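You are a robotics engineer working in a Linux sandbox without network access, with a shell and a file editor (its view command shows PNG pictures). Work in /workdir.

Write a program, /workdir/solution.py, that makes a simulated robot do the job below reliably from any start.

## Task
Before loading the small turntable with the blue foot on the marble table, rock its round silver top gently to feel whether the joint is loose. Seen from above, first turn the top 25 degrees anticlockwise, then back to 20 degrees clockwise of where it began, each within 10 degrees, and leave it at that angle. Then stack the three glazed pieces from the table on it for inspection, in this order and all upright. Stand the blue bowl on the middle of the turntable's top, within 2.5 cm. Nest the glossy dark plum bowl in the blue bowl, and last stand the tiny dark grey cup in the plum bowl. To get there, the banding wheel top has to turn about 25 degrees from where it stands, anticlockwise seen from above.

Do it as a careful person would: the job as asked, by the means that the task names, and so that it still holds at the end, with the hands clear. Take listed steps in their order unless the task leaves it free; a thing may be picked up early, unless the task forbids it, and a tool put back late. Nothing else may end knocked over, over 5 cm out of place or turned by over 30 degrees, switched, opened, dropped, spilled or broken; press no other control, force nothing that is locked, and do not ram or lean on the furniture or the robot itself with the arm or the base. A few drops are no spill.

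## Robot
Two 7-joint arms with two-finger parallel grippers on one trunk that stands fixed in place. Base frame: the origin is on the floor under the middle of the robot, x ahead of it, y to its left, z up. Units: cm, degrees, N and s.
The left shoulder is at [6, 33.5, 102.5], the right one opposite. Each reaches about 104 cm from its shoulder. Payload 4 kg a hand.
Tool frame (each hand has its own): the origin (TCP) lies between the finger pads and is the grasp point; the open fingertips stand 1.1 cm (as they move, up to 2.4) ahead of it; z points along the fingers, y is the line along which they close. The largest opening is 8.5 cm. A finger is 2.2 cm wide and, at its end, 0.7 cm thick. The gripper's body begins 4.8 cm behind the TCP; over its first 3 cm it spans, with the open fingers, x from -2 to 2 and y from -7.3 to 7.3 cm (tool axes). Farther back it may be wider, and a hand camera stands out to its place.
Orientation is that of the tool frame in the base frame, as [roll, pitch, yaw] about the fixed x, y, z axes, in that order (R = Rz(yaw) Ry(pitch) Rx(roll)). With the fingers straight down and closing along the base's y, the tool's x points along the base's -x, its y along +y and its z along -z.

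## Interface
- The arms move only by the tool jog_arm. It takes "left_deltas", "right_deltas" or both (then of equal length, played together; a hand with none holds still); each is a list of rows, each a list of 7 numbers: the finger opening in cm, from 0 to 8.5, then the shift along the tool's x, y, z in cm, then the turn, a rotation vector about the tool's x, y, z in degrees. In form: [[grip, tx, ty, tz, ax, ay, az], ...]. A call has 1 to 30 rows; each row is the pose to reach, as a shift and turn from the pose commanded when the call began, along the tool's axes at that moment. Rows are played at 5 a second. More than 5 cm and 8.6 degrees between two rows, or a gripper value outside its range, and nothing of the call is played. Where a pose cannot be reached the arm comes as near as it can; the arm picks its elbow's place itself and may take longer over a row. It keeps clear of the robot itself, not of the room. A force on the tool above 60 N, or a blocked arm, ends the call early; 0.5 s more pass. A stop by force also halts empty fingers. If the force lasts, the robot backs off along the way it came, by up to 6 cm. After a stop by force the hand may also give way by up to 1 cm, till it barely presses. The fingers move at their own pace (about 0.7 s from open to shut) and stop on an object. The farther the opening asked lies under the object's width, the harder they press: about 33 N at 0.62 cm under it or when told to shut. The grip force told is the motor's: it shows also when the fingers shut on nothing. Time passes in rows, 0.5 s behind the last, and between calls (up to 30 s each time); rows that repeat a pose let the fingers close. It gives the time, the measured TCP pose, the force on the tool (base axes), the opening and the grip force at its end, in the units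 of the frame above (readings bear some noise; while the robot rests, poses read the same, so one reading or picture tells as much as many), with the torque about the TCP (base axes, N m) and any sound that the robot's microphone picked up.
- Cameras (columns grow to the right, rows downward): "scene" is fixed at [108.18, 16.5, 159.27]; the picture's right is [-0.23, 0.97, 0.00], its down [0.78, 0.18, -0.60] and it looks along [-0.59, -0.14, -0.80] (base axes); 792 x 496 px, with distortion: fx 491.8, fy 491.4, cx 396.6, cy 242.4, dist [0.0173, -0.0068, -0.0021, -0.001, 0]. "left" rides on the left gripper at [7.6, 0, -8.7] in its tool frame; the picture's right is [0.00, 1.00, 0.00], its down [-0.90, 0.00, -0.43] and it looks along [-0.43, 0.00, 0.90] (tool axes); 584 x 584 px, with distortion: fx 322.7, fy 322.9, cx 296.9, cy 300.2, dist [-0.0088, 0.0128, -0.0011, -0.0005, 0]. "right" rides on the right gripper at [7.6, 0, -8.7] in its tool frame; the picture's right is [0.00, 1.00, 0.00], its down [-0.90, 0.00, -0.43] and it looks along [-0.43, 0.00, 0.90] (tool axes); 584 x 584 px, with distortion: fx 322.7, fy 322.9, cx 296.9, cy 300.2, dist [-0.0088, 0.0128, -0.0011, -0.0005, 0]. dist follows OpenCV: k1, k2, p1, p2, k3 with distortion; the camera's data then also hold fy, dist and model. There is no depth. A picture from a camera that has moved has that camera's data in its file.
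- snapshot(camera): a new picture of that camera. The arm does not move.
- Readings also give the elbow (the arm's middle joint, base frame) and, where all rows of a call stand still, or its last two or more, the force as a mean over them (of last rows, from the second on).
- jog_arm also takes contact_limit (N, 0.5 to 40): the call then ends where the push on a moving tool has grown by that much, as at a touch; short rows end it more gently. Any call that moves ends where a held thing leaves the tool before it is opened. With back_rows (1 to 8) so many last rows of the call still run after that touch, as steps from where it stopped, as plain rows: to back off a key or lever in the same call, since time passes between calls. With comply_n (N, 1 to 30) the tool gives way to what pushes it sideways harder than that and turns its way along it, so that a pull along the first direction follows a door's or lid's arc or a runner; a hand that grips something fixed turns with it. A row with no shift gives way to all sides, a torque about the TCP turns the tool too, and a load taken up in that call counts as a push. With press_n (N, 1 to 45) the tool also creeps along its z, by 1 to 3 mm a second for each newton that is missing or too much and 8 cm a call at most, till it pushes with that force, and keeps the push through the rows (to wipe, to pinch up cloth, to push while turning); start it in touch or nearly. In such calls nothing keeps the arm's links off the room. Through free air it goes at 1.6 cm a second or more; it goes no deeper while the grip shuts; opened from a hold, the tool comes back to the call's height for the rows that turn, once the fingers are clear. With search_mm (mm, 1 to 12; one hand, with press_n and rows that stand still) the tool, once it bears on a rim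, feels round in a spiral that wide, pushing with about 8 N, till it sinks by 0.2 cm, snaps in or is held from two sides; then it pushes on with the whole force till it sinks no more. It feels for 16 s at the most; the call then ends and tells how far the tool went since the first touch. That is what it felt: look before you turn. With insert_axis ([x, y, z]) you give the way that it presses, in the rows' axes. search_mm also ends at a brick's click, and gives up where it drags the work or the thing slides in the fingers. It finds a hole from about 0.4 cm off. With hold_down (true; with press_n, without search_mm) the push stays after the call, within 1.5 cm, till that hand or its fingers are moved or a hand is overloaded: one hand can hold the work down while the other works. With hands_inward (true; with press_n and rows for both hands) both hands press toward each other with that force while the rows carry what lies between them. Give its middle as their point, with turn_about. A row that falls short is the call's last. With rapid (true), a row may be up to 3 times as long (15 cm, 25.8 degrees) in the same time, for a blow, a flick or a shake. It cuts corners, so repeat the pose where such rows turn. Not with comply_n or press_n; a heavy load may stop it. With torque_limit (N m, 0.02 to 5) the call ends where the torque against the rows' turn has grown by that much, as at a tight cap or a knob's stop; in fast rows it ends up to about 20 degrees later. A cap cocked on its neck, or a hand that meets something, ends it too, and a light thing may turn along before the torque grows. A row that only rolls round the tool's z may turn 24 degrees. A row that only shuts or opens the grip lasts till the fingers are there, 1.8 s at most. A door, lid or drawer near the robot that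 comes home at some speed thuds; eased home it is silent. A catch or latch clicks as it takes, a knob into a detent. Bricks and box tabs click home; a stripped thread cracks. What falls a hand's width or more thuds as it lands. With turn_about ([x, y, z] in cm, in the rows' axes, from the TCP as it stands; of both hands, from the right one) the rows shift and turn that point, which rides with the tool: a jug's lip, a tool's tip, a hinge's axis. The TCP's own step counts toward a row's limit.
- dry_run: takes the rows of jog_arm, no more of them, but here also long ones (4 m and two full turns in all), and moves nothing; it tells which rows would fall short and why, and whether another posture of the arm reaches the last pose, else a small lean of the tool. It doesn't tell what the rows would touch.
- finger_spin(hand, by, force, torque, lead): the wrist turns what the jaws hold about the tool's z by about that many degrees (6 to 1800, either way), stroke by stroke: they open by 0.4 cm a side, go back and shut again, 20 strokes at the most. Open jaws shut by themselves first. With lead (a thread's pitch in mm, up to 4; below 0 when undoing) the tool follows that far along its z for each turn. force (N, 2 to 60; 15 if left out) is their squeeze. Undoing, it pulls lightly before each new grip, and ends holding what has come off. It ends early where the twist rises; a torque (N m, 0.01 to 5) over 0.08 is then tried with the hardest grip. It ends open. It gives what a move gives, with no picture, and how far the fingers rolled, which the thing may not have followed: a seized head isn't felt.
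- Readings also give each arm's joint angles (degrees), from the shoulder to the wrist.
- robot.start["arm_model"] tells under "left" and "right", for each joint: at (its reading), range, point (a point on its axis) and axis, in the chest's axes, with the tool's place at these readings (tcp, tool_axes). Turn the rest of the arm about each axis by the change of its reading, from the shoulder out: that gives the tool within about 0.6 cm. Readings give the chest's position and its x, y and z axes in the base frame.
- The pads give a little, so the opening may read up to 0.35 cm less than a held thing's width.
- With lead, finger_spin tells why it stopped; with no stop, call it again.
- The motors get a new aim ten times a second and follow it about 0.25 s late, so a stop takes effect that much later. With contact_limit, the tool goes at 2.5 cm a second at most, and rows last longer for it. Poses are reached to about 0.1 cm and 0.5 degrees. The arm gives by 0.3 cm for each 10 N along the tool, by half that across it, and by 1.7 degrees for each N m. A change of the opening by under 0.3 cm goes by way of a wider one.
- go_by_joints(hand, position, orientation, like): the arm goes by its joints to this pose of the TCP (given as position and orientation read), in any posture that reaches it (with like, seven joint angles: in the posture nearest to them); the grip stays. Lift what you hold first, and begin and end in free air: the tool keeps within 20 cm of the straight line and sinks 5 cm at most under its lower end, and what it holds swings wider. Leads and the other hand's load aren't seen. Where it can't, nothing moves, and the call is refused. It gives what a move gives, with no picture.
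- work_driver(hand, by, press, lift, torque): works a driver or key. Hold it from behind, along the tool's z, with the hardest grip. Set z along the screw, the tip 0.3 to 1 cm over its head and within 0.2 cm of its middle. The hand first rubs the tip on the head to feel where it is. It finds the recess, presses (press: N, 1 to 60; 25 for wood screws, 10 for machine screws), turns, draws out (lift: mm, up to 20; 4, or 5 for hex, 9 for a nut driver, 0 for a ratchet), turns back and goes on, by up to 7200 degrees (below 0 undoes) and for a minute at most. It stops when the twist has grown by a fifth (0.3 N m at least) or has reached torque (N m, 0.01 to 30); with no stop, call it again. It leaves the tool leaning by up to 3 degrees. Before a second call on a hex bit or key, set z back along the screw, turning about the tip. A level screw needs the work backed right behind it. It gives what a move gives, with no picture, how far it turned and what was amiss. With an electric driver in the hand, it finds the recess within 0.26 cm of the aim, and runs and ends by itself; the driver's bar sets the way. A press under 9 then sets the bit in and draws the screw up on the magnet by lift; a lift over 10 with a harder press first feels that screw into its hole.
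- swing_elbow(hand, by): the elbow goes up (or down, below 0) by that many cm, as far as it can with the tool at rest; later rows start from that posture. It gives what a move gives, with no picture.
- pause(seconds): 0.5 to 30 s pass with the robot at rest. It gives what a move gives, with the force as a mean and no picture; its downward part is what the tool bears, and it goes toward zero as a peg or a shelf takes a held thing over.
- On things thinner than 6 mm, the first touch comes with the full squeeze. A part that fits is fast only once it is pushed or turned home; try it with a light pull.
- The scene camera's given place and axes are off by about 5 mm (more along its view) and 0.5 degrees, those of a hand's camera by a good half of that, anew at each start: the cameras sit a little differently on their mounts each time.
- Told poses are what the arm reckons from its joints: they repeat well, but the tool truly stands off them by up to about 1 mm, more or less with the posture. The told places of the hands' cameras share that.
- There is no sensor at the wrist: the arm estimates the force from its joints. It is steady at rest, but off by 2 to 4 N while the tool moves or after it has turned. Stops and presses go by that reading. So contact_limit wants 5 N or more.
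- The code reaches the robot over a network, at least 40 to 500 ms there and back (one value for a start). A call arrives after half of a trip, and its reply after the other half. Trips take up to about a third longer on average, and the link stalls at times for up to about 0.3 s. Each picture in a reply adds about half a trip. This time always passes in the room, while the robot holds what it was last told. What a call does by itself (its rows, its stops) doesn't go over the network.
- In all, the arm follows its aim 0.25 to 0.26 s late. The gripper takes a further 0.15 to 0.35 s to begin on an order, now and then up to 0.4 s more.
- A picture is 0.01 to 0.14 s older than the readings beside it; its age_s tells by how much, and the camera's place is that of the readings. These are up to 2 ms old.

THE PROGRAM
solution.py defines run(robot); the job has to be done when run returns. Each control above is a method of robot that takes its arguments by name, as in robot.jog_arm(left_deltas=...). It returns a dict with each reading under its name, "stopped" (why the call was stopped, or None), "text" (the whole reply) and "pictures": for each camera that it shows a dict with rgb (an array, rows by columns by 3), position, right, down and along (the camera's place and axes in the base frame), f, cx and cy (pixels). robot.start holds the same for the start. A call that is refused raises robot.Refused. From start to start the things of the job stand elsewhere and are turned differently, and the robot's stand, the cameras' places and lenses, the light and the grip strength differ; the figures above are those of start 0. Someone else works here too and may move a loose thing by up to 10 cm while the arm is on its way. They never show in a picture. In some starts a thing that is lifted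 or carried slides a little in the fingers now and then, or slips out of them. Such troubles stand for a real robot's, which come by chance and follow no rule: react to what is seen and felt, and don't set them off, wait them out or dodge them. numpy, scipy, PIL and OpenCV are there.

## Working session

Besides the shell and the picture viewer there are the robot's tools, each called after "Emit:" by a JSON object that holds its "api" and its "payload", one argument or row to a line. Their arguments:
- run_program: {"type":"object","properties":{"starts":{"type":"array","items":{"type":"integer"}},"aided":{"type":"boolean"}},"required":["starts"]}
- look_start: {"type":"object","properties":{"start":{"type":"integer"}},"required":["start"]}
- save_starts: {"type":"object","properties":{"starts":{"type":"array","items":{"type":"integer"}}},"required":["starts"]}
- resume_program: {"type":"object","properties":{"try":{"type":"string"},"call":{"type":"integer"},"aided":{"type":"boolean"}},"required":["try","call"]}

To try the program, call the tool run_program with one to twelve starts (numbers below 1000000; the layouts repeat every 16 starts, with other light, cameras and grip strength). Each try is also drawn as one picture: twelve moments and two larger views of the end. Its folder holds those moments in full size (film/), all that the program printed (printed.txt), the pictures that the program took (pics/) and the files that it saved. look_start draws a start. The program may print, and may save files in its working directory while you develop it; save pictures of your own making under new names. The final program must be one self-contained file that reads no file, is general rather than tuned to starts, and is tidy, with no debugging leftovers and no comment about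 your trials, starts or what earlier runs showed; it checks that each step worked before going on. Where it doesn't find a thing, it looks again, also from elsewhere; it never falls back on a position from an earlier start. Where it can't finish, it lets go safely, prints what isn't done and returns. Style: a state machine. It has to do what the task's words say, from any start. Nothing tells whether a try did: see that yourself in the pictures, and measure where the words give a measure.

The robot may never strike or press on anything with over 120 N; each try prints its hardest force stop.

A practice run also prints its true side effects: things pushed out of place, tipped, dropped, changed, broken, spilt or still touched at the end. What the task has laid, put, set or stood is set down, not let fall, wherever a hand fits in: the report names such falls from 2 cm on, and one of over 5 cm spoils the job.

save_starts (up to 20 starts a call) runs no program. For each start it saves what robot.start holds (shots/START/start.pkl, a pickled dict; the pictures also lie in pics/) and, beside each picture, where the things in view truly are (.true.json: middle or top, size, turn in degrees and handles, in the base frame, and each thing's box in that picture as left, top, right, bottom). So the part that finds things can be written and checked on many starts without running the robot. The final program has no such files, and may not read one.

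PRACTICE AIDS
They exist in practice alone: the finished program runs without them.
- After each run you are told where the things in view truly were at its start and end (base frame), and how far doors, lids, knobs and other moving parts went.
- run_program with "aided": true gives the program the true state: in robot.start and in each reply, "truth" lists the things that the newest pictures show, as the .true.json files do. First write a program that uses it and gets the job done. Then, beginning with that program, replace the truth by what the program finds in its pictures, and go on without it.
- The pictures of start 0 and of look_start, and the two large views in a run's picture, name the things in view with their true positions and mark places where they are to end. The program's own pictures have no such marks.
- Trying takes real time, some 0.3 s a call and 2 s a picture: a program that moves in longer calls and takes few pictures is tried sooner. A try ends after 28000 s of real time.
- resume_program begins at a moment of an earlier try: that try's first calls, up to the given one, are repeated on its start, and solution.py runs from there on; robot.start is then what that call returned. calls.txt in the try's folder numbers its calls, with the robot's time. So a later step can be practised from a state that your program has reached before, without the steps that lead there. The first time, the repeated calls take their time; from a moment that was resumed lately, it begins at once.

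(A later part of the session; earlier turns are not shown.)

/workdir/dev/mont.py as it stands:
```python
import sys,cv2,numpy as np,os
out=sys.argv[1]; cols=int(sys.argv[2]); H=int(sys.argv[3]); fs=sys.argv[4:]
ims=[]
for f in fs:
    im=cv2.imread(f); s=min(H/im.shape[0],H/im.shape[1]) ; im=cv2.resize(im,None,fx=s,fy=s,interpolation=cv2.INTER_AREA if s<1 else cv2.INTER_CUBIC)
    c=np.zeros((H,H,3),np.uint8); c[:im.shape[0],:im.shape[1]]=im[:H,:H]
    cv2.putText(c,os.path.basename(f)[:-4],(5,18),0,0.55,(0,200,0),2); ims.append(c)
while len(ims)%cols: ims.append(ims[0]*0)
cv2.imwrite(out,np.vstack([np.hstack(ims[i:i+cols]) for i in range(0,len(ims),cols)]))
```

Emit:
{"api": "run_program", "payload": {
  "starts": [0,1],
  "aided": true
}}

```text
start 0: the program ran to its end; ended at 99 s after 78 calls; force stops 0; side effects: none; picture: runs/003_start0/film.png
truly, at the start (base frame, cm): banding wheel top middle [60.0, 1.0, 81.7], turned to 90.0 degrees (shut 0.0, open 360.0); glazed bowl middle [56.8, -25.0, 79.1], turned -97.0 degrees; banding wheel plate top [60.0, 1.0, 82.4], turned 180.0 degrees; glazed bowl middle [81.7, -9.6, 78.8], turned -121.0 degrees; glazed bowl top [56.8, -25.0, 76.6], turned -97.0 degrees; glazed cup middle [51.1, 31.0, 78.3], turned 139.0 degrees; plum bowl top [81.7, -9.6, 76.6], turned -121.0 degrees; calliper wing nut middle [50.5, -42.0, 77.4], turned to 0.0 degrees (shut 0.0, open 180.0); banding wheel middle [60.0, 1.0, 78.1], turned 90.0 degrees; calliper leg middle [57.9, -39.7, 76.6], turned to 0.0 degrees (shut 0.0, open 60.0); wooden callipers middle [59.3, -43.8, 76.9], turned 180.0 degrees
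truly, at the end (base frame, cm): banding wheel top middle [60.0, 1.0, 81.7], turned to 96.0 degrees (shut 0.0, open 360.0); glazed bowl middle [59.7, 1.1, 85.6], turned -103.0 degrees; glazed bowl middle [59.4, 0.9, 86.2], turned -116.0 degrees; glazed cup middle [60.5, 1.1, 86.1], turned 144.0 degrees; plum bowl top [59.2, 0.8, 83.9], turned -116.0 degrees; calliper wing nut middle [50.5, -42.0, 77.4], turned to 0.0 degrees (shut 0.0, open 180.0); calliper leg middle [57.9, -39.7, 76.6], turned to 0.0 degrees (shut 0.0, open 60.0); wooden callipers middle [59.3, -43.8, 76.9], turned 180.0 degrees; banding wheel middle [60.0, 1.0, 78.1], turned 90.0 degrees; rubber stamp middle [56.0, -60.0, 79.5], turned -90.0 degrees; wine glass middle [77.0, -51.0, 85.7], turned 180.0 degrees
truly, parts that move: banding wheel top turns from 0 (shut) to 360 (open) degrees: 90 at the start, 90 to 96 on the way, 96 at the end; calliper wing nut turns from 0 (shut) to 180 (open) degrees: 0 at the start, 0 to 0 on the way, 0 at the end; calliper leg turns from 0 (shut) to 60 (open) degrees: 0 at the start, 0 to 0 on the way, 0 at the end
 1.4 0.3 J [16.2, 38.3, -32.1, 85.4, 30.7, 51.8, 52.3] None
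TRUTH open {'top': ([60.0, 1.0, 81.7], 94.7, None, None, None), 'blue': ([59.8, 1.1, 85.6], None, -104.0, 0, [82.4, 88.7]), 'plum': ([59.5, 1.0, 86.5], None, -118.0, 6, [82.7, 90.2]), 'cup': ([51.1, 31.0, 78.3], None, 139.0, 0, [76.0, 80.6]), 'wheel': ([60.0, 1.0, 78.1], None, 90.0, 0, [76.0, 80.2])}
TRUTH done {'top': ([60.0, 1.0, 81.7], 95.2, None, None, None), 'blue': ([59.7, 1.1, 85.6], None, -103.0, 0, [82.4, 88.7]), 'plum': ([59.3, 0.9, 86.2], None, -117.0, 8, [82.2, 90.2]), 'cup': ([51.1, 31.0, 78.3], None, 139.0, 0, [76.0, 80.6]), 'wheel': ([60.0, 1.0, 78.1], None, 90.0, 0, [76.0, 80.2])}
shut t 78.2 [51.13, 31.0, 79.85] [179.9, -0.1, 179.9] F [-1.4, -1.3, 0.8] M [0.16, -0.09, -0.03] open 4.64 32.8 J [-22.4, 45.2, -39.0, 103.0, 38.6, 46.0, 143.7] None
TRUTH  {'top': ([60.0, 1.0, 81.7], 95.2, None, None, None), 'blue': ([59.7, 1.1, 85.6], None, -103.0, 0, [82.4, 88.7]), 'plum': ([59.3, 0.9, 86.2], None, -117.0, 8, [82.2, 90.2]), 'cup': ([51.1, 31.0, 78.3], None, 140.0, 0, [76.0, 80.7]), 'wheel': ([60.0, 1.0, 78.1], None, 90.0, 0, [76.0, 80.2])}
over t 84.8 [60.09, 1.01, 94.98] [-179.8, 0.3, 180.0] F [-0.6, -0.9, -2.4] M [0.06, -0.16, -0.2] open 4.55 30.6 J [16.5, 53.8, -41.0, 48.5, 32.1, 85.9, 134.0] None
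TRUTH  {'top': ([60.0, 1.0, 81.7], 95.2, None, None, None), 'blue': ([59.7, 1.1, 85.6], None, -103.0, 0, [82.4, 88.7]), 'plum': ([59.3, 0.9, 86.2], None, -117.0, 8, [82.2, 90.2]), 'cup': ([60.1, 1.0, 92.9], None, 144.0, 2, [90.5, 95.4]), 'wheel': ([60.0, 1.0, 78.1], None, 90.0, 0, [76.0, 80.2])}
down t 89.8 [60.07, 1.01, 88.38] [179.7, -0.4, 180.0] F [0.2, 0.9, 0.6] M [0.04, -0.08, 0.22] open 4.55 30.7 J [15.8, 57.2, -39.7, 54.4, 33.2, 78.3, 132.1] stopped in row 8 (left hand): the force on the tool changed by as much as was asked; the commanded pose now lies on the row's line, as far along as the tool got
TRUTH  {'top': ([60.0, 1.0, 81.7], 95.6, None, None, None), 'blue': ([59.7, 1.1, 85.6], None, -103.0, 0, [82.4, 88.7]), 'plum': ([59.4, 0.9, 86.2], None, -117.0, 7, [82.3, 90.0]), 'cup': ([60.0, 1.0, 86.3], None, 144.0, 2, [83.9, 88.8]), 'wheel': ([60.0, 1.0, 78.1], None, 90.0, 0, [76.0, 80.2])}
TRUTH  {'top': ([60.0, 1.0, 81.7], 96.0, None, None, None), 'blue': ([59.7, 1.1, 85.6], None, -103.0, 0, [82.4, 88.7]), 'plum': ([59.4, 0.9, 86.2], None, -116.0, 7, [82.3, 90.0]), 'cup': ([60.5, 1.1, 86.1], None, 144.0, 7, [83.5, 88.8]), 'wheel': ([60.0, 1.0, 78.1], None, 90.0, 0, [76.0, 80.2])}

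start 1: the program ran to its end; ended at 106 s after 78 calls; force stops 0; side effects: none; picture: runs/003_start1/film.png
truly, at the start (base frame, cm): banding wheel top middle [55.0, 1.0, 81.7], turned to 90.0 degrees (shut 0.0, open 360.0); glazed bowl middle [59.3, -27.8, 79.1], turned 166.0 degrees; banding wheel plate top [55.0, 1.0, 82.4], turned 180.0 degrees; glazed bowl middle [83.7, -14.6, 78.8], turned 72.0 degrees; glazed bowl top [59.3, -27.8, 76.6], turned 166.0 degrees; glazed cup middle [66.3, 38.5, 78.3], turned -79.0 degrees; plum bowl top [83.7, -14.6, 76.6], turned 72.0 degrees; banding wheel middle [55.0, 1.0, 78.1], turned 90.0 degrees; calliper leg middle [52.9, -39.7, 76.6], turned to 0.0 degrees (shut 0.0, open 60.0); calliper wing nut middle [45.5, -42.0, 77.4], turned to 0.0 degrees (shut 0.0, open 180.0); wooden callipers middle [54.3, -43.8, 76.9], turned 180.0 degrees; stirring stick middle [77.9, 22.0, 85.3], turned -177.0 degrees; lid middle [85.0, -41.0, 104.7], turned -100.0 degrees; glaze brush middle [77.1, 23.0, 85.4], turned -174.0 degrees; wine glass middle [72.0, -51.0, 85.7], turned 180.0 degrees; white wine bottle middle [85.0, -41.0, 90.8], turned -100.0 degrees
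truly, at the end (base frame, cm): banding wheel top middle [55.0, 1.0, 81.7], turned to 92.1 degrees (shut 0.0, open 360.0); glazed bowl middle [53.4, 0.4, 85.6], turned 170.0 degrees; banding wheel plate top [55.0, 1.0, 82.4], turned -178.0 degrees; glazed bowl middle [53.4, 0.4, 85.9], turned 73.0 degrees; glazed cup middle [54.5, 0.7, 86.0], turned -72.0 degrees; plum bowl top [53.4, 0.4, 83.6], turned 73.0 degrees; calliper wing nut middle [45.5, -42.0, 77.4], turned to 0.0 degrees (shut 0.0, open 180.0); calliper leg middle [52.9, -39.7, 76.6], turned to 0.0 degrees (shut 0.0, open 60.0); wooden callipers middle [54.3, -43.8, 76.9], turned 180.0 degrees; banding wheel middle [55.0, 1.0, 78.1], turned 90.0 degrees; wine glass middle [72.0, -51.0, 85.7], turned 180.0 degrees; stirring stick middle [77.9, 22.0, 85.3], turned -177.0 degrees; glaze brush middle [77.1, 23.0, 85.4], turned -174.0 degrees; glaze jar lid middle [78.0, 37.0, 84.4], turned -90.0 degrees; rubber stamp middle [51.0, -60.0, 79.5], turned -90.0 degrees; lid middle [85.0, -41.0, 104.7], turned -100.0 degrees
truly, parts that move: banding wheel top turns from 0 (shut) to 360 (open) degrees: 90 at the start, 88.7 to 92.1 on the way, 92.1 at the end; calliper leg turns from 0 (shut) to 60 (open) degrees: 0 at the start, 0 to 0 on the way, 0 at the end; calliper wing nut turns from 0 (shut) to 180 (open) degrees: 0 at the start, 0 to 0 on the way, 0 at the end
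 90.86] [166.9, -0.2, 110.0] F [1.9, 0.3, -1.1] M [0.05, -0.06, 0.19] open 1.36 0.2 J [29.1, 31.0, -14.1, 94.4, 16.8, 44.1, 58.5] None
TRUTH open {'top': ([55.0, 1.0, 81.7], 89.1, None, None, None), 'blue': ([54.5, 0.9, 85.6], None, 167.0, 1, [82.3, 89.0]), 'plum': ([54.5, 0.9, 86.8], None, 74.0, 1, [83.9, 89.7]), 'cup': ([66.3, 38.5, 78.3], None, -79.0, 0, [76.0, 80.6]), 'wheel': ([55.0, 1.0, 78.1], None, 90.0, 0, [76.0, 80.2])}
TRUTH done {'top': ([55.0, 1.0, 81.7], 92.1, None, None, None), 'blue': ([53.4, 0.4, 85.6], None, 169.0, 0, [82.4, 88.7]), 'plum': ([53.4, 0.4, 85.9], None, 73.0, 0, [83.0, 88.7]), 'cup': ([66.3, 38.5, 78.3], None, -79.0, 0, [76.0, 80.6]), 'wheel': ([55.0, 1.0, 78.1], None, 90.0, 0, [76.0, 80.2])}
shut t 83.4 [66.25, 38.52, 79.78] [-179.8, 0.2, 180.0] F [0.0, 0.0, -1.9] M [0.14, -0.08, -0.09] open 4.67 27.4 J [-23.3, 60.3, -40.3, 67.7, 38.2, 64.7, 161.9] None
TRUTH  {'top': ([55.0, 1.0, 81.7], 92.1, None, None, None), 'blue': ([53.4, 0.4, 85.6], None, 169.0, 0, [82.4, 88.7]), 'plum': ([53.4, 0.4, 85.9], None, 73.0, 0, [83.0, 88.7]), 'cup': ([66.3, 38.5, 78.3], None, -79.0, 0, [76.0, 80.6])}
over t 90.8 [55.06, 0.98, 94.8] [179.7, 0.0, -179.9] F [-1.2, 1.2, -1.1] M [-0.2, -0.13, 0.16] open 4.67 27.5 J [14.8, 48.6, -42.9, 61.3, 31.4, 80.8, 127.8] None
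TRUTH  {'top': ([55.0, 1.0, 81.7], 92.1, None, None, None), 'blue': ([53.4, 0.4, 85.6], None, 169.0, 0, [82.4, 88.7]), 'plum': ([53.4, 0.4, 85.9], None, 73.0, 0, [83.0, 88.7]), 'cup': ([55.1, 1.0, 93.4], None, -79.0, 1, [91.0, 95.7]), 'wheel': ([55.0, 1.0, 78.1], None, 90.0, 0, [76.0, 80.2])}
down t 96.6 [54.88, 0.96, 87.97] [-179.8, -0.1, -179.9] F [-2.2, -1.2, 0.9] M [-0.13, -0.18, 0.1] open 4.67 27.2 J [14.0, 52.0, -41.5, 68.4, 33.3, 71.1, 125.4] stopped in row 11 (left hand): the force on the tool changed by as much as was asked; the commanded pose now lies on the row's line, as far along as the tool got
TRUTH  {'top': ([55.0, 1.0, 81.7], 91.1, None, None, None), 'blue': ([53.4, 0.4, 85.6], None, 168.0, 0, [82.4, 88.7]), 'plum': ([53.4, 0.4, 85.9], None, 72.0, 0, [83.0, 88.7]), 'cup': ([54.9, 0.9, 86.5], None, -79.0, 0, [84.2, 88.9]), 'wheel': ([55.0, 1.0, 78.1], None, 90.0, 0, [76.0, 80.2])}
TRUTH  {'top': ([55.0, 1.0, 81.7], 92.1, None, None, None), 'blue': ([53.4, 0.4, 85.6], None, 170.0, 0, [82.4, 88.7]), 'plum': ([53.4, 0.4, 85.9], None, 73.0, 0, [83.0, 88.7]), 'cup': ([54.5, 0.7, 86.0], None, -72.0, 0, [83.6, 88.3]), 'wheel': ([55.0, 1.0, 78.1], None, 90.0, 0, [76.0, 80.2])}
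```

```bash
cd /workdir; for s in 0 1; do echo == $s; sed -e "s/, 'cup'.*//; s/None, //g; s/'top': (\[[^]]*\]//; s/the force on.*//" runs/003_start$s/printed.txt | head -38| cut -c1-260; done; cd runs/003_start0; python3 - <<'EOF'
import glob,pickle,cv2
for r in ['.','../003_start1']:
  for f in glob.glob(r+'/snap*.pkl'):
    d=pickle.load(open(f,'rb'))
    for c,p in d['pictures'].items(): cv2.imwrite(f[:-4]+'.png',p['rgb'][:,:,::-1])
EOF
ls *.png; python3 /workdir/dev/mont.py /workdir/v/m.png 4 480 *right_bluepre.png *right_blueshut.png *right_blueover.png *left_blueover.png *right_plumpre.png *right_plumshut.png *right_plumlift.png *right_plumover.png *left_plumover.png *right_plumdown.png *left_plumdown.png *right_plumdone.png
```

```text
== 0
TRUTH  {, 90.0, None), 'blue': ([56.8, -25.0, 79.1], -97.0, 0, [76.0, 82.3]), 'plum': ([81.7, -9.6, 78.8], -121.0, 0, [76.0, 81.7])
look t 5.2 [46.21, -28.83, 97.73] [164.1, -0.2, 109.8] F [2.4, 0.7, -5.1] M [-0.01, 0.53, -0.01] open 4.0 0.1 J [-43.6, 14.2, -54.5, 113.0, 12.0, 43.5, 93.7] None
TRUTH pre {, 90.0, None), 'blue': ([56.8, -25.0, 79.1], -97.0, 0, [76.0, 82.3]), 'plum': ([81.7, -9.6, 78.8], -121.0, 0, [76.0, 81.7])
at t 9.1 [50.41, -27.39, 82.38] [164.0, -0.1, 110.4] F [1.2, -0.3, -5.3] M [0.17, 0.36, 0.16] open 4.0 0.0 J [-16.9, 32.9, -28.6, 119.5, 36.7, 18.5, 71.0] None
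shut t 13.1 [50.38, -27.37, 82.38] [164.1, 0.5, 110.5] F [1.2, 2.0, -5.7] M [-0.14, 0.48, 0.13] open 0.43 30.1 J [-15.9, 32.7, -27.8, 119.5, 37.1, 18.7, 70.4] None
TRUTH shut {, 90.0, None), 'blue': ([57.1, -25.7, 79.2], -105.0, 2, [75.9, 82.6]), 'plum': ([81.7, -9.6, 78.8], -121.0, 0, [76.0, 81.7])
lift t 15.7 [50.34, -27.43, 84.45] [163.8, -0.5, 109.9] F [1.4, 1.4, -9.0] M [-0.1, 0.49, -0.1] open 0.43 30.5 J [-20.5, 30.9, -33.0, 118.5, 33.7, 22.2, 73.5] None
TRUTH lift {, 90.0, None), 'blue': ([57.1, -25.8, 81.3], -105.0, 2, [77.8, 84.8]), 'plum': ([81.7, -9.6, 78.8], -121.0, 0, [76.0, 81.7])
over t 21.6 [53.64, -1.38, 91.63] [164.1, 0.3, 109.9] F [2.0, 1.4, -7.1] M [-0.25, 0.76, -0.04] open 0.43 30.3 J [16.0, 36.4, -32.5, 89.0, 33.7, 48.4, 48.8] None
TRUTH over {, 90.0, None), 'blue': ([60.4, 0.2, 88.5], -105.0, 2, [85.1, 91.9]), 'plum': ([81.7, -9.6, 78.8], -121.0, 0, [76.0, 81.7])
low t 23.9 [53.16, -0.49, 91.34] [163.9, -0.2, 109.9] F [2.0, 1.6, -7.9] M [-0.15, 0.57, 0.04] open 0.43 30.3 J [17.0, 36.6, -32.3, 89.4, 33.9, 47.6, 47.5] None
TRUTH low {, 90.0, None), 'blue': ([59.9, 1.1, 88.2], -105.0, 2, [84.7, 91.7]), 'plum': ([81.7, -9.6, 78.8], -121.0, 0, [76.0, 81.7])
down t 29.0 [53.19, -0.53, 88.79] [164.0, 0.6, 109.8] F [-0.8, -0.3, -1.6] M [-0.02, 0.03, -0.08] open 0.43 30.1 J [18.7, 38.4, -30.3, 91.0, 36.0, 44.7, 45.2] stopped in row 20 (right hand): 
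TRUTH down {, 92.9, None), 'blue': ([60.0, 1.0, 85.7], -105.0, 1, [82.3, 89.0]), 'plum': ([81.7, -9.6, 78.8], -121.0, 0, [76.0, 81.7])
open t 31.4 [53.2, -0.54, 88.81] [164.0, 0.1, 109.8] F [0.5, 0.0, 0.3] M [0.03, 0.05, -0.09] open 1.4 0.1 J [18.1, 38.4, -30.6, 91.2, 35.7, 44.3, 45.5] None
TRUTH open {, 94.2, None), 'blue': ([60.0, 1.1, 85.6], -104.0, 0, [82.4, 88.7]), 'plum': ([81.7, -9.6, 78.8], -121.0, 0, [76.0, 81.7])
TRUTH done {, 94.2, None), 'blue': ([60.0, 1.1, 85.6], -104.0, 0, [82.4, 88.7]), 'plum': ([81.7, -9.6, 78.8], -121.0, 0, [76.0, 81.7])
look t 38.2 [72.2, -13.16, 98.22] [167.1, -0.1, 109.7] F [0.3, 0.6, 0.9] M [-0.05, 0.08, -0.08] open 4.0 0.0 J [4.7, 50.9, -33.4, 46.7, 27.2, 75.0, 81.1] None
TRUTH pre {, 94.2, None), 'blue': ([60.0, 1.1, 85.6], -104.0, 0, [82.4, 88.7]), 'plum': ([81.7, -9.6, 78.8], -121.0, 0, [76.0, 81.7])
at t 42.0 [75.58, -11.82, 82.56] [167.0, 0.2, 110.1] F [-0.6, -0.5, 0.2] M [-0.11, -0.06, 0.0] open 4.0 0.1 J [5.7, 63.3, -31.3, 50.0, 31.9, 60.0, 78.6] None
shut t 46.3 [75.63, -11.84, 82.65] [166.8, 0.1, 110.1] F [-0.6, -0.1, 0.0] M [0.01, -0.2, -0.06] open 0.72 32.6 J [5.6, 63.2, -31.4, 50.1, 31.9, 60.0, 78.7] None
TRUTH shut {, 94.2, None), 'blue': ([60.0, 1.1, 85.6], -104.0, 0, [82.4, 88.7]), 'plum': ([81.6, -9.5, 78.9], -119.0, 0, [76.0, 81.7])
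lift t 48.8 [75.62, -11.77, 84.66] [167.1, 0.2, 110.1] F [0.8, -0.4, -2.8] M [0.08, 0.29, -0.06] open 0.72 32.9 J [6.0, 62.2, -31.7, 48.1, 31.3, 62.9, 79.4] None
TRUTH lift {, 94.2, None), 'blue': ([60.0, 1.1, 85.6], -104.0, 0, [82.4, 88.7]), 'plum': ([81.5, -9.4, 80.8], -119.0, 1, [77.7, 83.8])
over t 55.0 [53.98, -1.26, 97.73] [167.0, -0.2, 110.1] F [-0.3, -1.6, -2.3] M [0.0, 0.2, 0.0] open 0.72 33.1 J [15.0, 34.8, -34.9, 79.0, 27.4, 61.3, 56.1] None
TRUTH over {, 94.2, None), 'blue': ([60.0, 1.1, 85.6], -104.0, 0, [82.4, 88.7]), 'plum': ([59.9, 1.1, 93.8], -119.0, 1, [90.7, 96.9])
low t 58.1 [54.02, -1.33, 92.18] [166.8, -0.1, 110.1] F [-1.3, -1.2, -1.8] M [0.0, -0.11, -0.09] open 0.72 33.2 J [15.9, 37.7, -32.6, 84.7, 30.3, 53.0, 52.9] None
TRUTH low {, 94.2, None), 'blue': ([60.0, 1.1, 85.6], -104.0, 0, [82.4, 88.7]), 'plum': ([59.9, 1.0, 88.3], -119.0, 1, [85.3, 91.3])
down t 61.0 [54.0, -1.29, 91.26] [166.9, -0.1, 110.1] F [1.6, -0.3, 0.2] M [0.07, 0.6, 0.13] open 0.72 33.3 J [16.2, 38.4, -32.1, 85.5, 30.8, 51.7, 52.3] stopped in row 9 (right hand): 
TRUTH down {, 94.1, None), 'blue': ([60.0, 1.1, 85.6], -104.0, 0, [82.4, 88.7]), 'plum': ([59.9, 1.1, 87.3], -119.0, 1, [84.3, 90.4])
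open t 63.4 [54.02, -1.3, 91.3] [166.9, -0.1, 110.0] F [0.3, -0.2, 2.5] M [-0.16, 0.41, 0.15] open 1.4 0.3 J [16.2, 38.3, -32.1, 85.4, 30.7, 51.8, 52.3] None
TRUTH open {, 94.7, None), 'blue': ([59.8, 1.1, 85.6], -104.0, 0, [82.4, 88.7]), 'plum': ([59.5, 1.0, 86.5], -118.0, 6, [82.7, 90.2])
TRUTH done {, 95.2, None), 'blue': ([59.7, 1.1, 85.6], -103.0, 0, [82.4, 88.7]), 'plum': ([59.3, 0.9, 86.2], -117.0, 8, [82.2, 90.2])
shut t 78.2 [51.13, 31.0, 79.85] [179.9, -0.1, 179.9] F [-1.4, -1.3, 0.8] M [0.16, -0.09, -0.03] open 4.64 32.8 J [-22.4, 45.2, -39.0, 103.0, 38.6, 46.0, 143.7] None
TRUTH  {, 95.2, None), 'blue': ([59.7, 1.1, 85.6], -103.0, 0, [82.4, 88.7]), 'plum': ([59.3, 0.9, 86.2], -117.0, 8, [82.2, 90.2])
over t 84.8 [60.09, 1.01, 94.98] [-179.8, 0.3, 180.0] F [-0.6, -0.9, -2.4] M [0.06, -0.16, -0.2] open 4.55 30.6 J [16.5, 53.8, -41.0, 48.5, 32.1, 85.9, 134.0] None
TRUTH  {, 95.2, None), 'blue': ([59.7, 1.1, 85.6], -103.0, 0, [82.4, 88.7]), 'plum': ([59.3, 0.9, 86.2], -117.0, 8, [82.2, 90.2])
down t 89.8 [60.07, 1.01, 88.38] [179.7, -0.4, 180.0] F [0.2, 0.9, 0.6] M [0.04, -0.08, 0.22] open 4.55 30.7 J [15.8, 57.2, -39.7, 54.4, 33.2, 78.3, 132.1] stopped in row 8 (left hand): 
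== 1
TRUTH  {, 90.0, None), 'blue': ([59.3, -27.8, 79.1], 166.0, 0, [76.0, 82.3]), 'plum': ([83.7, -14.6, 78.8], 72.0, 0, [76.0, 81.7])
look t 5.0 [48.57, -31.72, 97.8] [163.7, -0.1, 109.9] F [0.7, 2.9, 0.2] M [-0.5, 0.1, -0.16] open 3.97 0.1 J [-26.5, 12.4, -28.0, 110.2, 0.5, 43.4, 109.4] None
TRUTH pre {, 90.0, None), 'blue': ([59.3, -27.8, 79.1], 166.0, 0, [76.0, 82.3]), 'plum': ([83.7, -14.6, 78.8], 72.0, 0, [76.0, 81.7])
at t 8.9 [52.8, -30.15, 82.43] [164.0, 0.5, 110.0] F [-1.1, 0.6, 0.9] M [-0.14, 0.0, -0.17] open 3.97 0.1 J [-12.2, 32.4, -16.9, 115.7, 13.7, 18.0, 96.6] None
shut t 13.1 [52.77, -30.19, 82.34] [164.2, 0.4, 110.0] F [-0.4, 0.7, 0.4] M [-0.25, 0.31, -0.17] open 0.75 27.2 J [-12.1, 32.5, -16.8, 115.5, 13.7, 18.4, 96.6] None
TRUTH shut {, 90.0, None), 'blue': ([59.3, -27.6, 79.2], 168.0, 1, [75.9, 82.4]), 'plum': ([83.7, -14.6, 78.8], 72.0, 0, [76.0, 81.7])
lift t 15.7 [52.69, -30.25, 84.46] [164.0, -0.1, 110.1] F [0.3, 0.9, -3.8] M [-0.22, 0.19, -0.11] open 0.75 27.8 J [-14.9, 30.2, -19.8, 114.6, 12.4, 21.9, 98.1] None
TRUTH lift {, 90.0, None), 'blue': ([59.2, -27.7, 81.3], 168.0, 1, [78.0, 84.6]), 'plum': ([83.7, -14.6, 78.8], 72.0, 0, [76.0, 81.7])
over t 21.8 [48.55, -1.4, 91.75] [163.6, -0.1, 109.9] F [0.1, 1.4, -3.1] M [-0.3, 0.11, 0.03] open 0.75 27.6 J [29.2, 28.3, -15.1, 98.3, 20.2, 40.5, 54.5] None
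TRUTH over {, 90.0, None), 'blue': ([55.1, 1.2, 88.7], 168.0, 1, [85.3, 92.0]), 'plum': ([83.7, -14.6, 78.8], 72.0, 0, [76.0, 81.7])
low t 24.0 [48.38, -1.62, 91.31] [164.1, 0.4, 110.0] F [0.9, 0.9, -3.3] M [-0.25, 0.24, -0.02] open 0.75 27.5 J [29.5, 28.6, -14.8, 98.5, 20.5, 40.6, 54.2] None
TRUTH low {, 90.0, None), 'blue': ([54.9, 0.9, 88.2], 168.0, 1, [84.9, 91.4]), 'plum': ([83.7, -14.6, 78.8], 72.0, 0, [76.0, 81.7])
down t 29.2 [48.31, -1.58, 88.77] [163.8, 0.1, 109.9] F [0.3, -1.0, 0.6] M [0.06, 0.42, 0.21] open 0.75 27.9 J [30.3, 30.5, -13.6, 100.9, 22.1, 36.0, 52.3] stopped in row 20 (right hand): 
TRUTH down {, 89.4, None), 'blue': ([54.9, 1.0, 85.6], 168.0, 1, [82.3, 89.0]), 'plum': ([83.7, -14.6, 78.8], 72.0, 0, [76.0, 81.7])
open t 31.5 [48.31, -1.56, 88.78] [163.8, 0.1, 109.9] F [0.7, -0.7, 1.8] M [0.1, 0.25, 0.19] open 1.39 0.0 J [30.3, 30.5, -13.7, 100.9, 22.1, 36.0, 52.3] None
TRUTH open {, 88.7, None), 'blue': ([54.9, 1.0, 85.6], 167.0, 0, [82.4, 88.7]), 'plum': ([83.7, -14.6, 78.8], 72.0, 0, [76.0, 81.7])
TRUTH done {, 88.7, None), 'blue': ([54.9, 1.0, 85.6], 167.0, 0, [82.4, 88.7]), 'plum': ([83.7, -14.6, 78.8], 72.0, 0, [76.0, 81.7])
look t 39.8 [74.34, -18.06, 98.42] [166.8, 0.1, 110.1] F [-1.4, -0.8, 0.4] M [0.11, -0.14, -0.01] open 4.0 0.1 J [5.6, 49.7, -16.8, 44.1, 12.2, 74.2, 93.0] None
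TRUTH pre {, 88.7, None), 'blue': ([54.9, 1.0, 85.6], 167.0, 0, [82.4, 88.7]), 'plum': ([83.7, -14.6, 78.8], 72.0, 0, [76.0, 81.7])
at t 44.4 [77.74, -16.88, 82.68] [167.1, 0.0, 109.6] F [-1.5, -0.2, 1.3] M [0.05, -0.17, 0.08] open 4.0 0.0 J [6.7, 62.2, -15.3, 46.7, 13.8, 59.5, 91.4] None
shut t 48.5 [77.74, -16.87, 82.71] [167.0, -0.1, 109.5] F [-0.3, -0.3, 0.8] M [0.11, -0.19, 0.05] open 0.35 24.3 J [6.6, 62.1, -15.3, 47.1, 13.8, 59.2, 91.4] None
TRUTH shut {, 88.7, None), 'blue': ([54.9, 1.0, 85.6], 167.0, 0, [82.4, 88.7]), 'plum': ([83.6, -14.6, 78.8], 73.0, 0, [76.0, 81.7])
lift t 50.9 [77.66, -16.71, 84.65] [167.4, -0.1, 110.1] F [-0.5, -1.6, -1.6] M [0.23, 0.12, 0.06] open 0.35 24.4 J [6.8, 61.3, -15.6, 45.1, 13.6, 62.3, 92.1] None
TRUTH lift {, 88.7, None), 'blue': ([54.9, 1.0, 85.6], 167.0, 0, [82.4, 88.7]), 'plum': ([83.4, -14.4, 80.6], 74.0, 1, [77.6, 83.7])
over t 58.1 [49.06, -1.23, 97.57] [166.7, -0.2, 110.0] F [-0.4, -0.5, -1.9] M [-0.03, 0.06, 0.04] open 0.35 24.4 J [27.0, 26.6, -17.5, 88.3, 15.4, 54.5, 60.3] None
TRUTH over {, 88.7, None), 'blue': ([54.9, 1.0, 85.6], 167.0, 0, [82.4, 88.7]), 'plum': ([54.9, 1.1, 93.6], 74.0, 1, [90.6, 96.6])
low t 61.3 [49.11, -1.27, 92.22] [167.1, 0.3, 110.0] F [-0.4, -0.9, -0.1] M [0.09, 0.28, -0.11] open 0.35 25.3 J [29.3, 30.0, -14.2, 93.0, 16.5, 46.7, 58.8] None
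TRUTH low {, 88.7, None), 'blue': ([54.9, 1.0, 85.6], 167.0, 0, [82.4, 88.7]), 'plum': ([54.9, 1.0, 88.2], 74.0, 1, [85.1, 91.3])
down t 64.9 [49.15, -1.26, 90.79] [167.1, 0.3, 110.0] F [-0.2, 0.9, -2.6] M [-0.21, -0.1, 0.11] open 0.35 24.8 J [29.6, 31.2, -13.9, 94.1, 17.2, 44.6, 58.2] stopped in row 13 (right hand): 
TRUTH down {, 89.1, None), 'blue': ([54.8, 1.0, 85.6], 167.0, 0, [82.4, 88.7]), 'plum': ([55.0, 1.0, 86.8], 74.0, 1, [83.8, 89.8])
open t 67.3 [49.16, -1.27, 90.86] [166.9, -0.2, 110.0] F [1.9, 0.3, -1.1] M [0.05, -0.06, 0.19] open 1.36 0.2 J [29.1, 31.0, -14.1, 94.4, 16.8, 44.1, 58.5] None
TRUTH open {, 89.1, None), 'blue': ([54.5, 0.9, 85.6], 167.0, 1, [82.3, 89.0]), 'plum': ([54.5, 0.9, 86.8], 74.0, 1, [83.9, 89.7])
TRUTH done {, 92.1, None), 'blue': ([53.4, 0.4, 85.6], 169.0, 0, [82.4, 88.7]), 'plum': ([53.4, 0.4, 85.9], 73.0, 0, [83.0, 88.7])
shut t 83.4 [66.25, 38.52, 79.78] [-179.8, 0.2, 180.0] F [0.0, 0.0, -1.9] M [0.14, -0.08, -0.09] open 4.67 27.4 J [-23.3, 60.3, -40.3, 67.7, 38.2, 64.7, 161.9] None
TRUTH  {, 92.1, None), 'blue': ([53.4, 0.4, 85.6], 169.0, 0, [82.4, 88.7]), 'plum': ([53.4, 0.4, 85.9], 73.0, 0, [83.0, 88.7])
over t 90.8 [55.06, 0.98, 94.8] [179.7, 0.0, -179.9] F [-1.2, 1.2, -1.1] M [-0.2, -0.13, 0.16] open 4.67 27.5 J [14.8, 48.6, -42.9, 61.3, 31.4, 80.8, 127.8] None
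TRUTH  {, 92.1, None), 'blue': ([53.4, 0.4, 85.6], 169.0, 0, [82.4, 88.7]), 'plum': ([53.4, 0.4, 85.9], 73.0, 0, [83.0, 88.7])
down t 96.6 [54.88, 0.96, 87.97] [-179.8, -0.1, -179.9] F [-2.2, -1.2, 0.9] M [-0.13, -0.18, 0.1] open 4.67 27.2 J [14.0, 52.0, -41.5, 68.4, 33.3, 71.1, 125.4] stopped in row 11 (left hand): 
film.png
snap01_scene_.png
snap02_right_bluelook.png
snap03_right_bluepre.png
snap04_right_blueat.png
snap05_right_blueshut.png
snap06_right_bluelift.png
snap07_right_blueover.png
snap08_left_blueover.png
snap09_scene_blueover.png
snap10_right_bluelow.png
snap11_right_bluedown.png
snap12_left_bluedown.png
snap13_right_blueopen.png
snap14_right_bluedone.png
snap15_scene_.png
snap16_right_plumlook.png
snap17_right_plumpre.png
snap18_right_plumat.png
snap19_right_plumshut.png
snap20_right_plumlift.png
snap21_right_plumover.png
snap22_left_plumover.png
snap23_scene_plumover.png
snap24_right_plumlow.png
snap25_right_plumdown.png
snap26_left_plumdown.png
snap27_right_plumopen.png
snap28_right_plumdone.png
snap29_scene_.png
snap30_left_cuplook.png
snap31_left_cuppre.png
snap32_left_cupat.png
snap33_left_cupshut.png
snap34_left_cupover.png
snap35_scene_cupover.png
snap36_left_cupdown.png
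snap37_left_cupdone.png
snap38_scene_end.png
```

View /workdir/v/m.png

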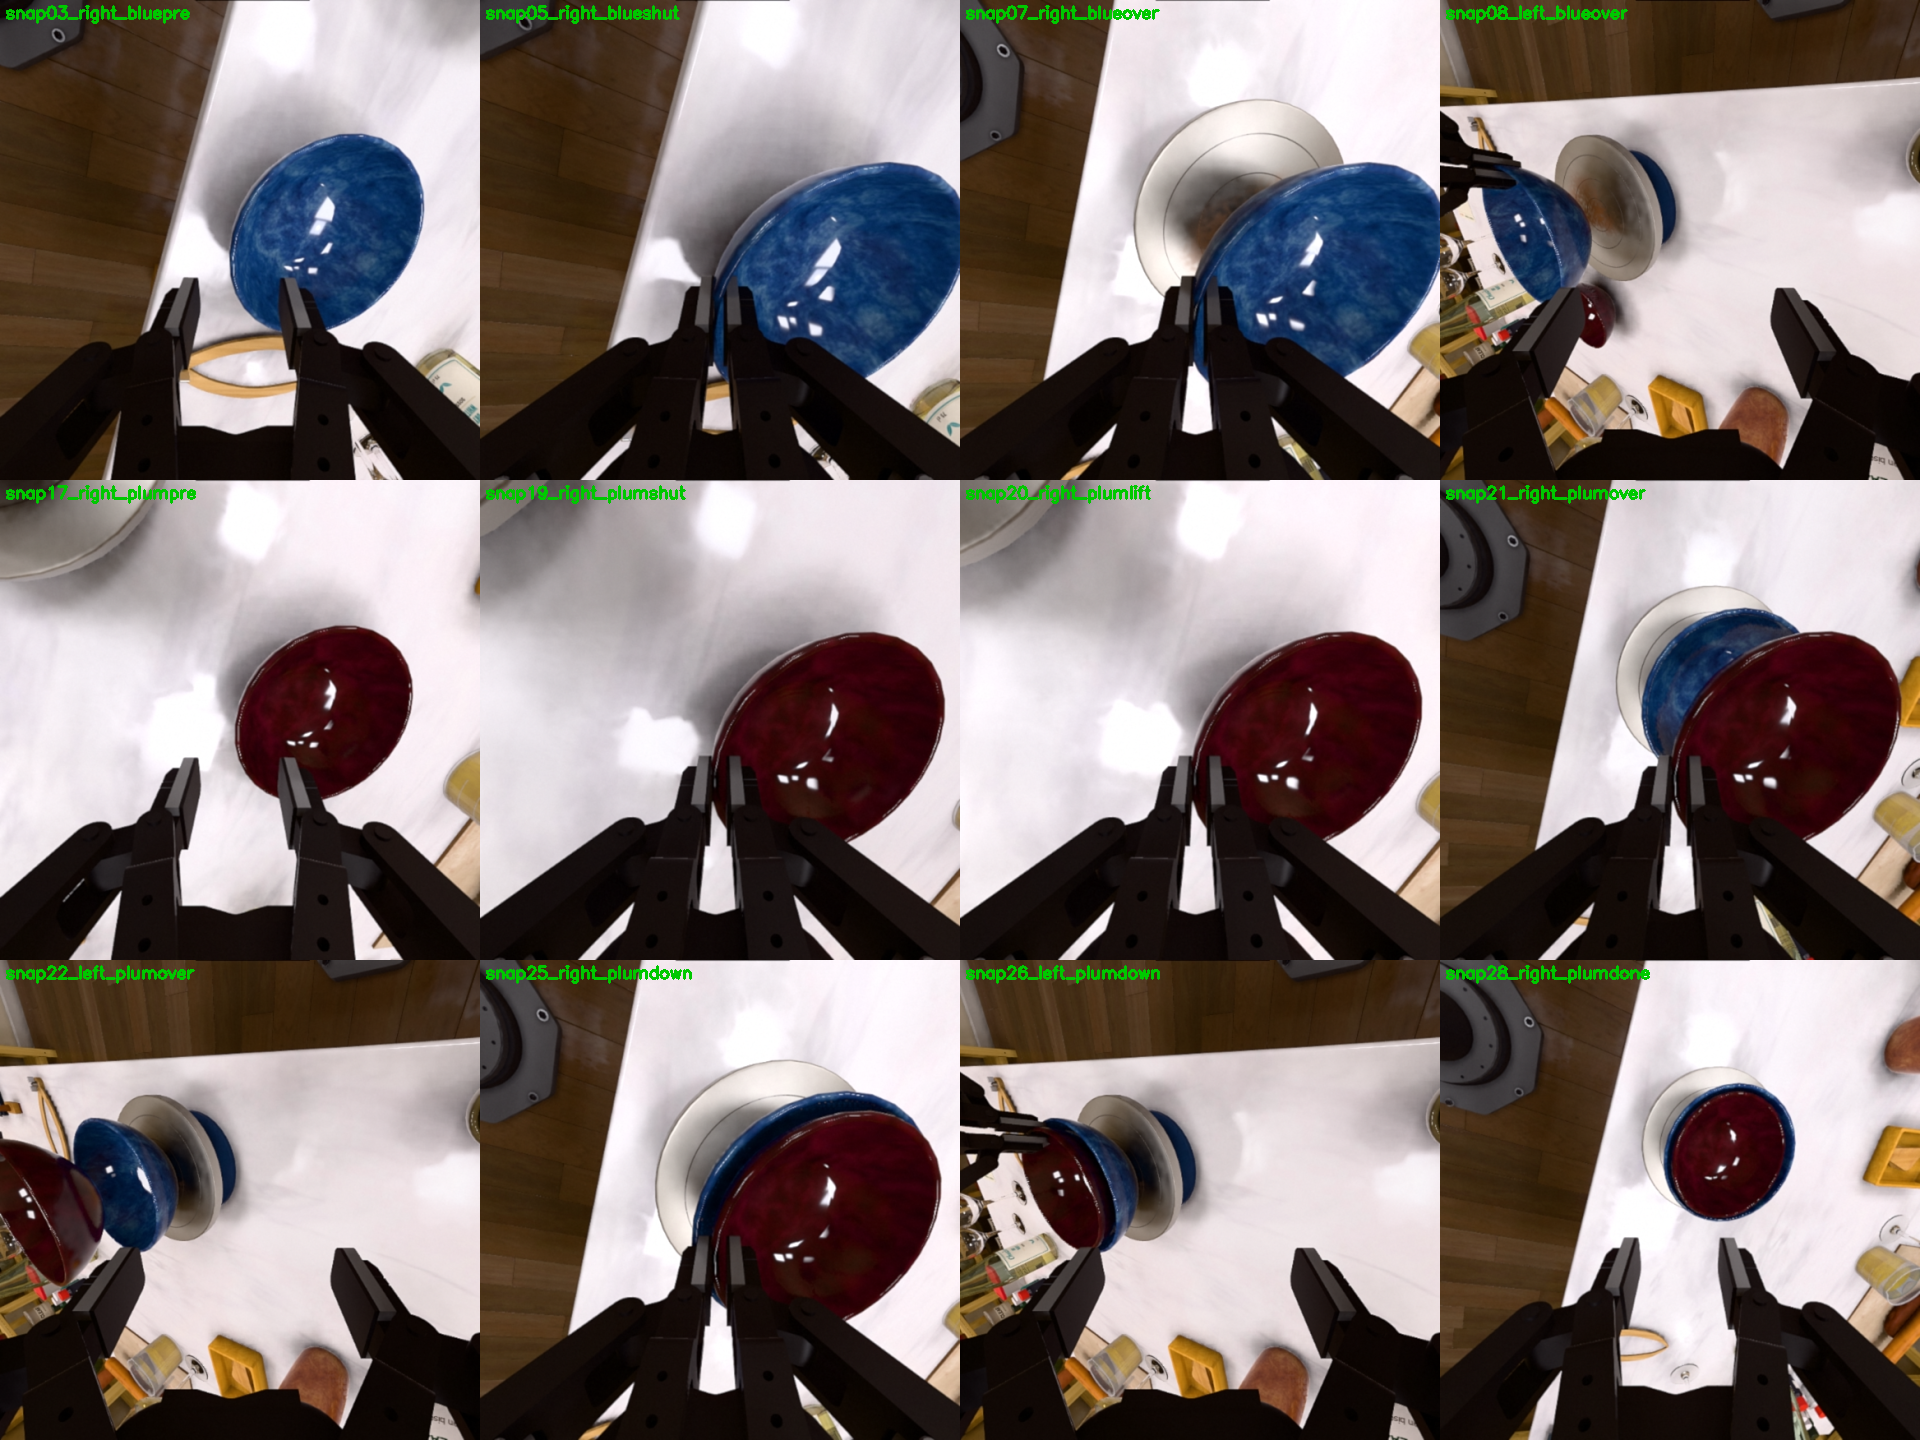

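```bash
cd /workdir; grep dict_keys runs/002_start0/printed.txt; python3 - <<'EOF'
import pickle,cv2,numpy as np
from scipy.spatial.transform import Rotation as Rot
def crop(im,x,y,w,h,S): return cv2.resize((255*(im[y:y+h,x:x+w,::-1]/255.)**0.55).astype(np.uint8),None,fx=S,fy=S,interpolation=cv2.INTER_CUBIC)
L=lambda f,c:pickle.load(open(f,'rb'))['pictures'][c]['rgb']
a=crop(L('runs/003_start0/snap09_scene_blueover.pkl','scene'),270,80,200,250,3)
b=crop(L('runs/003_start1/snap23_scene_plumover.pkl','scene'),270,30,200,250,3)
c=crop(L('runs/003_start0/snap12_left_bluedown.pkl','left'),0,100,200,250,3)
cv2.imwrite('v/m.png',np.hstack([a,b,c]))
for s in range(0,20,2):
    d=pickle.load(open(f'shots/{s}/start.pkl','rb'))
    for h in ['left','right']:
        p=d['pictures'][h]; R=Rot.from_euler('xyz',d[h+'_orientation'],degrees=True).as_matrix()
        print(s,h,(R.T@(p['position']-d[h+'_position'])).round(2),(R.T@p['along']).round(3),p['f'],p['cx'],p['cy'],p['dist'],d[h+'_joint angles'],d[h+'_orientation'])
EOF
python3 -c "import mujoco" 
```

```text
dict_keys(['stopped', 'text', 'time_s', 'left_position', 'left_orientation', 'left_contact_force', 'left_moment', 'left_opening', 'left_gripper_force', 'left_joint angles', 'left_elbow', 'right_position', 'right_orientation', 'right_contact_force', 'right_moment', 'right_opening', 'right_gripper_force', 'right_joint angles', 'right_elbow', "left joints allow a turn about the tool's z of", 'chest position', 'chest axes', 'truth', 'pictures']) dict_keys([])
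0 left [ 7.67  0.03 -8.64] [-0.431 -0.001  0.903] 322.7 296.9 300.2 [-0.0088  0.0128 -0.0011 -0.0005  0.    ] [-4.9, 13.3, -34.1, 86.4, 7.4, 82.6, 150.7] [180.0, 0.0, 179.9]
0 right [ 7.66  0.02 -8.69] [-0.43  -0.001  0.903] 322.7 296.9 300.2 [-0.0088  0.0128 -0.0011 -0.0005  0.    ] [-36.2, 19.6, -74.6, 87.6, 18.9, 87.1, 141.4] [180.0, 0.1, -180.0]
2 left [ 7.61 -0.07 -8.63] [-0.431  0.     0.902] 322.7 296.9 300.2 [-0.0088  0.0128 -0.0011 -0.0005  0.    ] [-5.0, 17.0, -20.5, 81.1, 6.0, 83.0, 164.5] [180.0, 0.0, 180.0]
2 right [ 7.59 -0.04 -8.68] [-0.43  -0.001  0.903] 322.7 296.9 300.2 [-0.0088  0.0128 -0.0011 -0.0005  0.    ] [-17.1, 14.0, -47.2, 90.1, 10.4, 80.5, 149.2] [180.0, 0.0, -179.9]
4 left [ 7.62 -0.05 -8.65] [-0.43   0.     0.903] 322.7 296.9 300.2 [-0.0088  0.0128 -0.0011 -0.0005  0.    ] [-38.9, 26.9, -68.5, 88.8, 25.4, 81.6, 148.8] [179.9, 0.1, 179.9]
4 right [ 7.65 -0.07 -8.68] [-0.431 -0.001  0.902] 322.7 296.9 300.2 [-0.0088  0.0128 -0.0011 -0.0005  0.    ] [1.7, 16.9, -33.5, 77.5, 9.2, 88.2, 145.6] [179.9, 0.0, 179.9]
6 left [ 7.66  0.03 -8.62] [-0.429 -0.003  0.903] 322.7 296.9 300.2 [-0.0088  0.0128 -0.0011 -0.0005  0.    ] [7.8, 20.5, -31.2, 78.5, 10.6, 83.8, 141.5] [180.0, 0.1, 180.0]
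6 right [ 7.65  0.02 -8.67] [-0.429 -0.003  0.903] 322.7 296.9 300.2 [-0.0088  0.0128 -0.0011 -0.0005  0.    ] [-19.9, 19.5, -58.7, 86.0, 16.7, 83.9, 140.8] [-180.0, 0.0, -180.0]
8 left [ 7.6   0.   -8.63] [-0.43   0.001  0.903] 322.7 296.9 300.2 [-0.0088  0.0128 -0.0011 -0.0005  0.    ] [-3.5, 19.1, -21.4, 83.0, 7.0, 79.2, 161.9] [180.0, 0.0, -180.0]
8 right [ 7.6  0.  -8.7] [-0.43   0.001  0.903] 322.7 296.9 300.2 [-0.0088  0.0128 -0.0011 -0.0005  0.    ] [-26.0, 32.6, -66.3, 82.2, 29.7, 84.1, 140.1] [179.9, 0.1, 179.9]
10 left [ 7.59 -0.03 -8.6 ] [-0.429 -0.001  0.903] 322.7 296.9 300.2 [-0.0088  0.0128 -0.0011 -0.0005  0.    ] [-19.2, 30.5, -55.4, 82.9, 25.1, 79.6, 143.1] [-179.9, 0.0, 180.0]
10 right [ 7.56  0.01 -8.65] [-0.429 -0.001  0.903] 322.7 296.9 300.2 [-0.0088  0.0128 -0.0011 -0.0005  0.    ] [6.8, 18.9, -31.1, 73.9, 9.6, 89.7, 143.4] [-180.0, 0.0, 180.0]
12 left [ 7.59 -0.01 -8.64] [-0.43   0.002  0.903] 322.7 296.9 300.2 [-0.0088  0.0128 -0.0011 -0.0005  0.    ] [-9.9, 25.7, -37.0, 85.1, 15.7, 74.5, 151.4] [180.0, 0.0, -180.0]
12 right [ 7.6  -0.   -8.67] [-0.43   0.001  0.903] 322.7 296.9 300.2 [-0.0088  0.0128 -0.0011 -0.0005  0.    ] [-42.1, 36.8, -84.1, 89.6, 36.7, 86.7, 137.0] [180.0, 0.1, 179.9]
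14 left [ 7.6   0.05 -8.6 ] [-0.429 -0.001  0.903] 322.7 296.9 300.2 [-0.0088  0.0128 -0.0011 -0.0005  0.    ] [-2.9, 15.2, -36.0, 79.6, 8.9, 87.9, 147.6] [-180.0, 0.0, 179.9]
14 right [ 7.61  0.03 -8.67] [-0.43  -0.002  0.903] 322.7 296.9 300.2 [-0.0088  0.0128 -0.0011 -0.0005  0.    ] [-41.9, 17.9, -76.9, 89.7, 17.5, 86.3, 144.4] [-179.9, 0.0, 180.0]
16 left [ 7.58  0.06 -8.63] [-0.43  -0.     0.903] 322.7 296.9 300.2 [-0.0088  0.0128 -0.0011 -0.0005  0.    ] [-15.3, 23.1, -39.3, 87.0, 15.0, 75.1, 154.6] [-180.0, 0.2, 179.9]
16 right [ 7.61  0.03 -8.67] [-0.431  0.001  0.902] 322.7 296.9 300.2 [-0.0088  0.0128 -0.0011 -0.0005  0.    ] [-3.4, 18.3, -40.5, 81.6, 11.8, 84.4, 143.2] [-180.0, 0.0, 180.0]
18 left [ 7.68  0.   -8.62] [-0.432  0.     0.902] 322.7 296.9 300.2 [-0.0088  0.0128 -0.0011 -0.0005  0.    ] [-3.5, 17.1, -38.8, 82.5, 10.7, 84.2, 144.9] [180.0, -0.1, -180.0]
18 right [ 7.66  0.01 -8.65] [-0.431 -0.     0.902] 322.7 296.9 300.2 [-0.0088  0.0128 -0.0011 -0.0005  0.    ] [-23.3, 32.1, -62.5, 82.7, 28.5, 82.1, 140.6] [-180.0, 0.1, -180.0]
```

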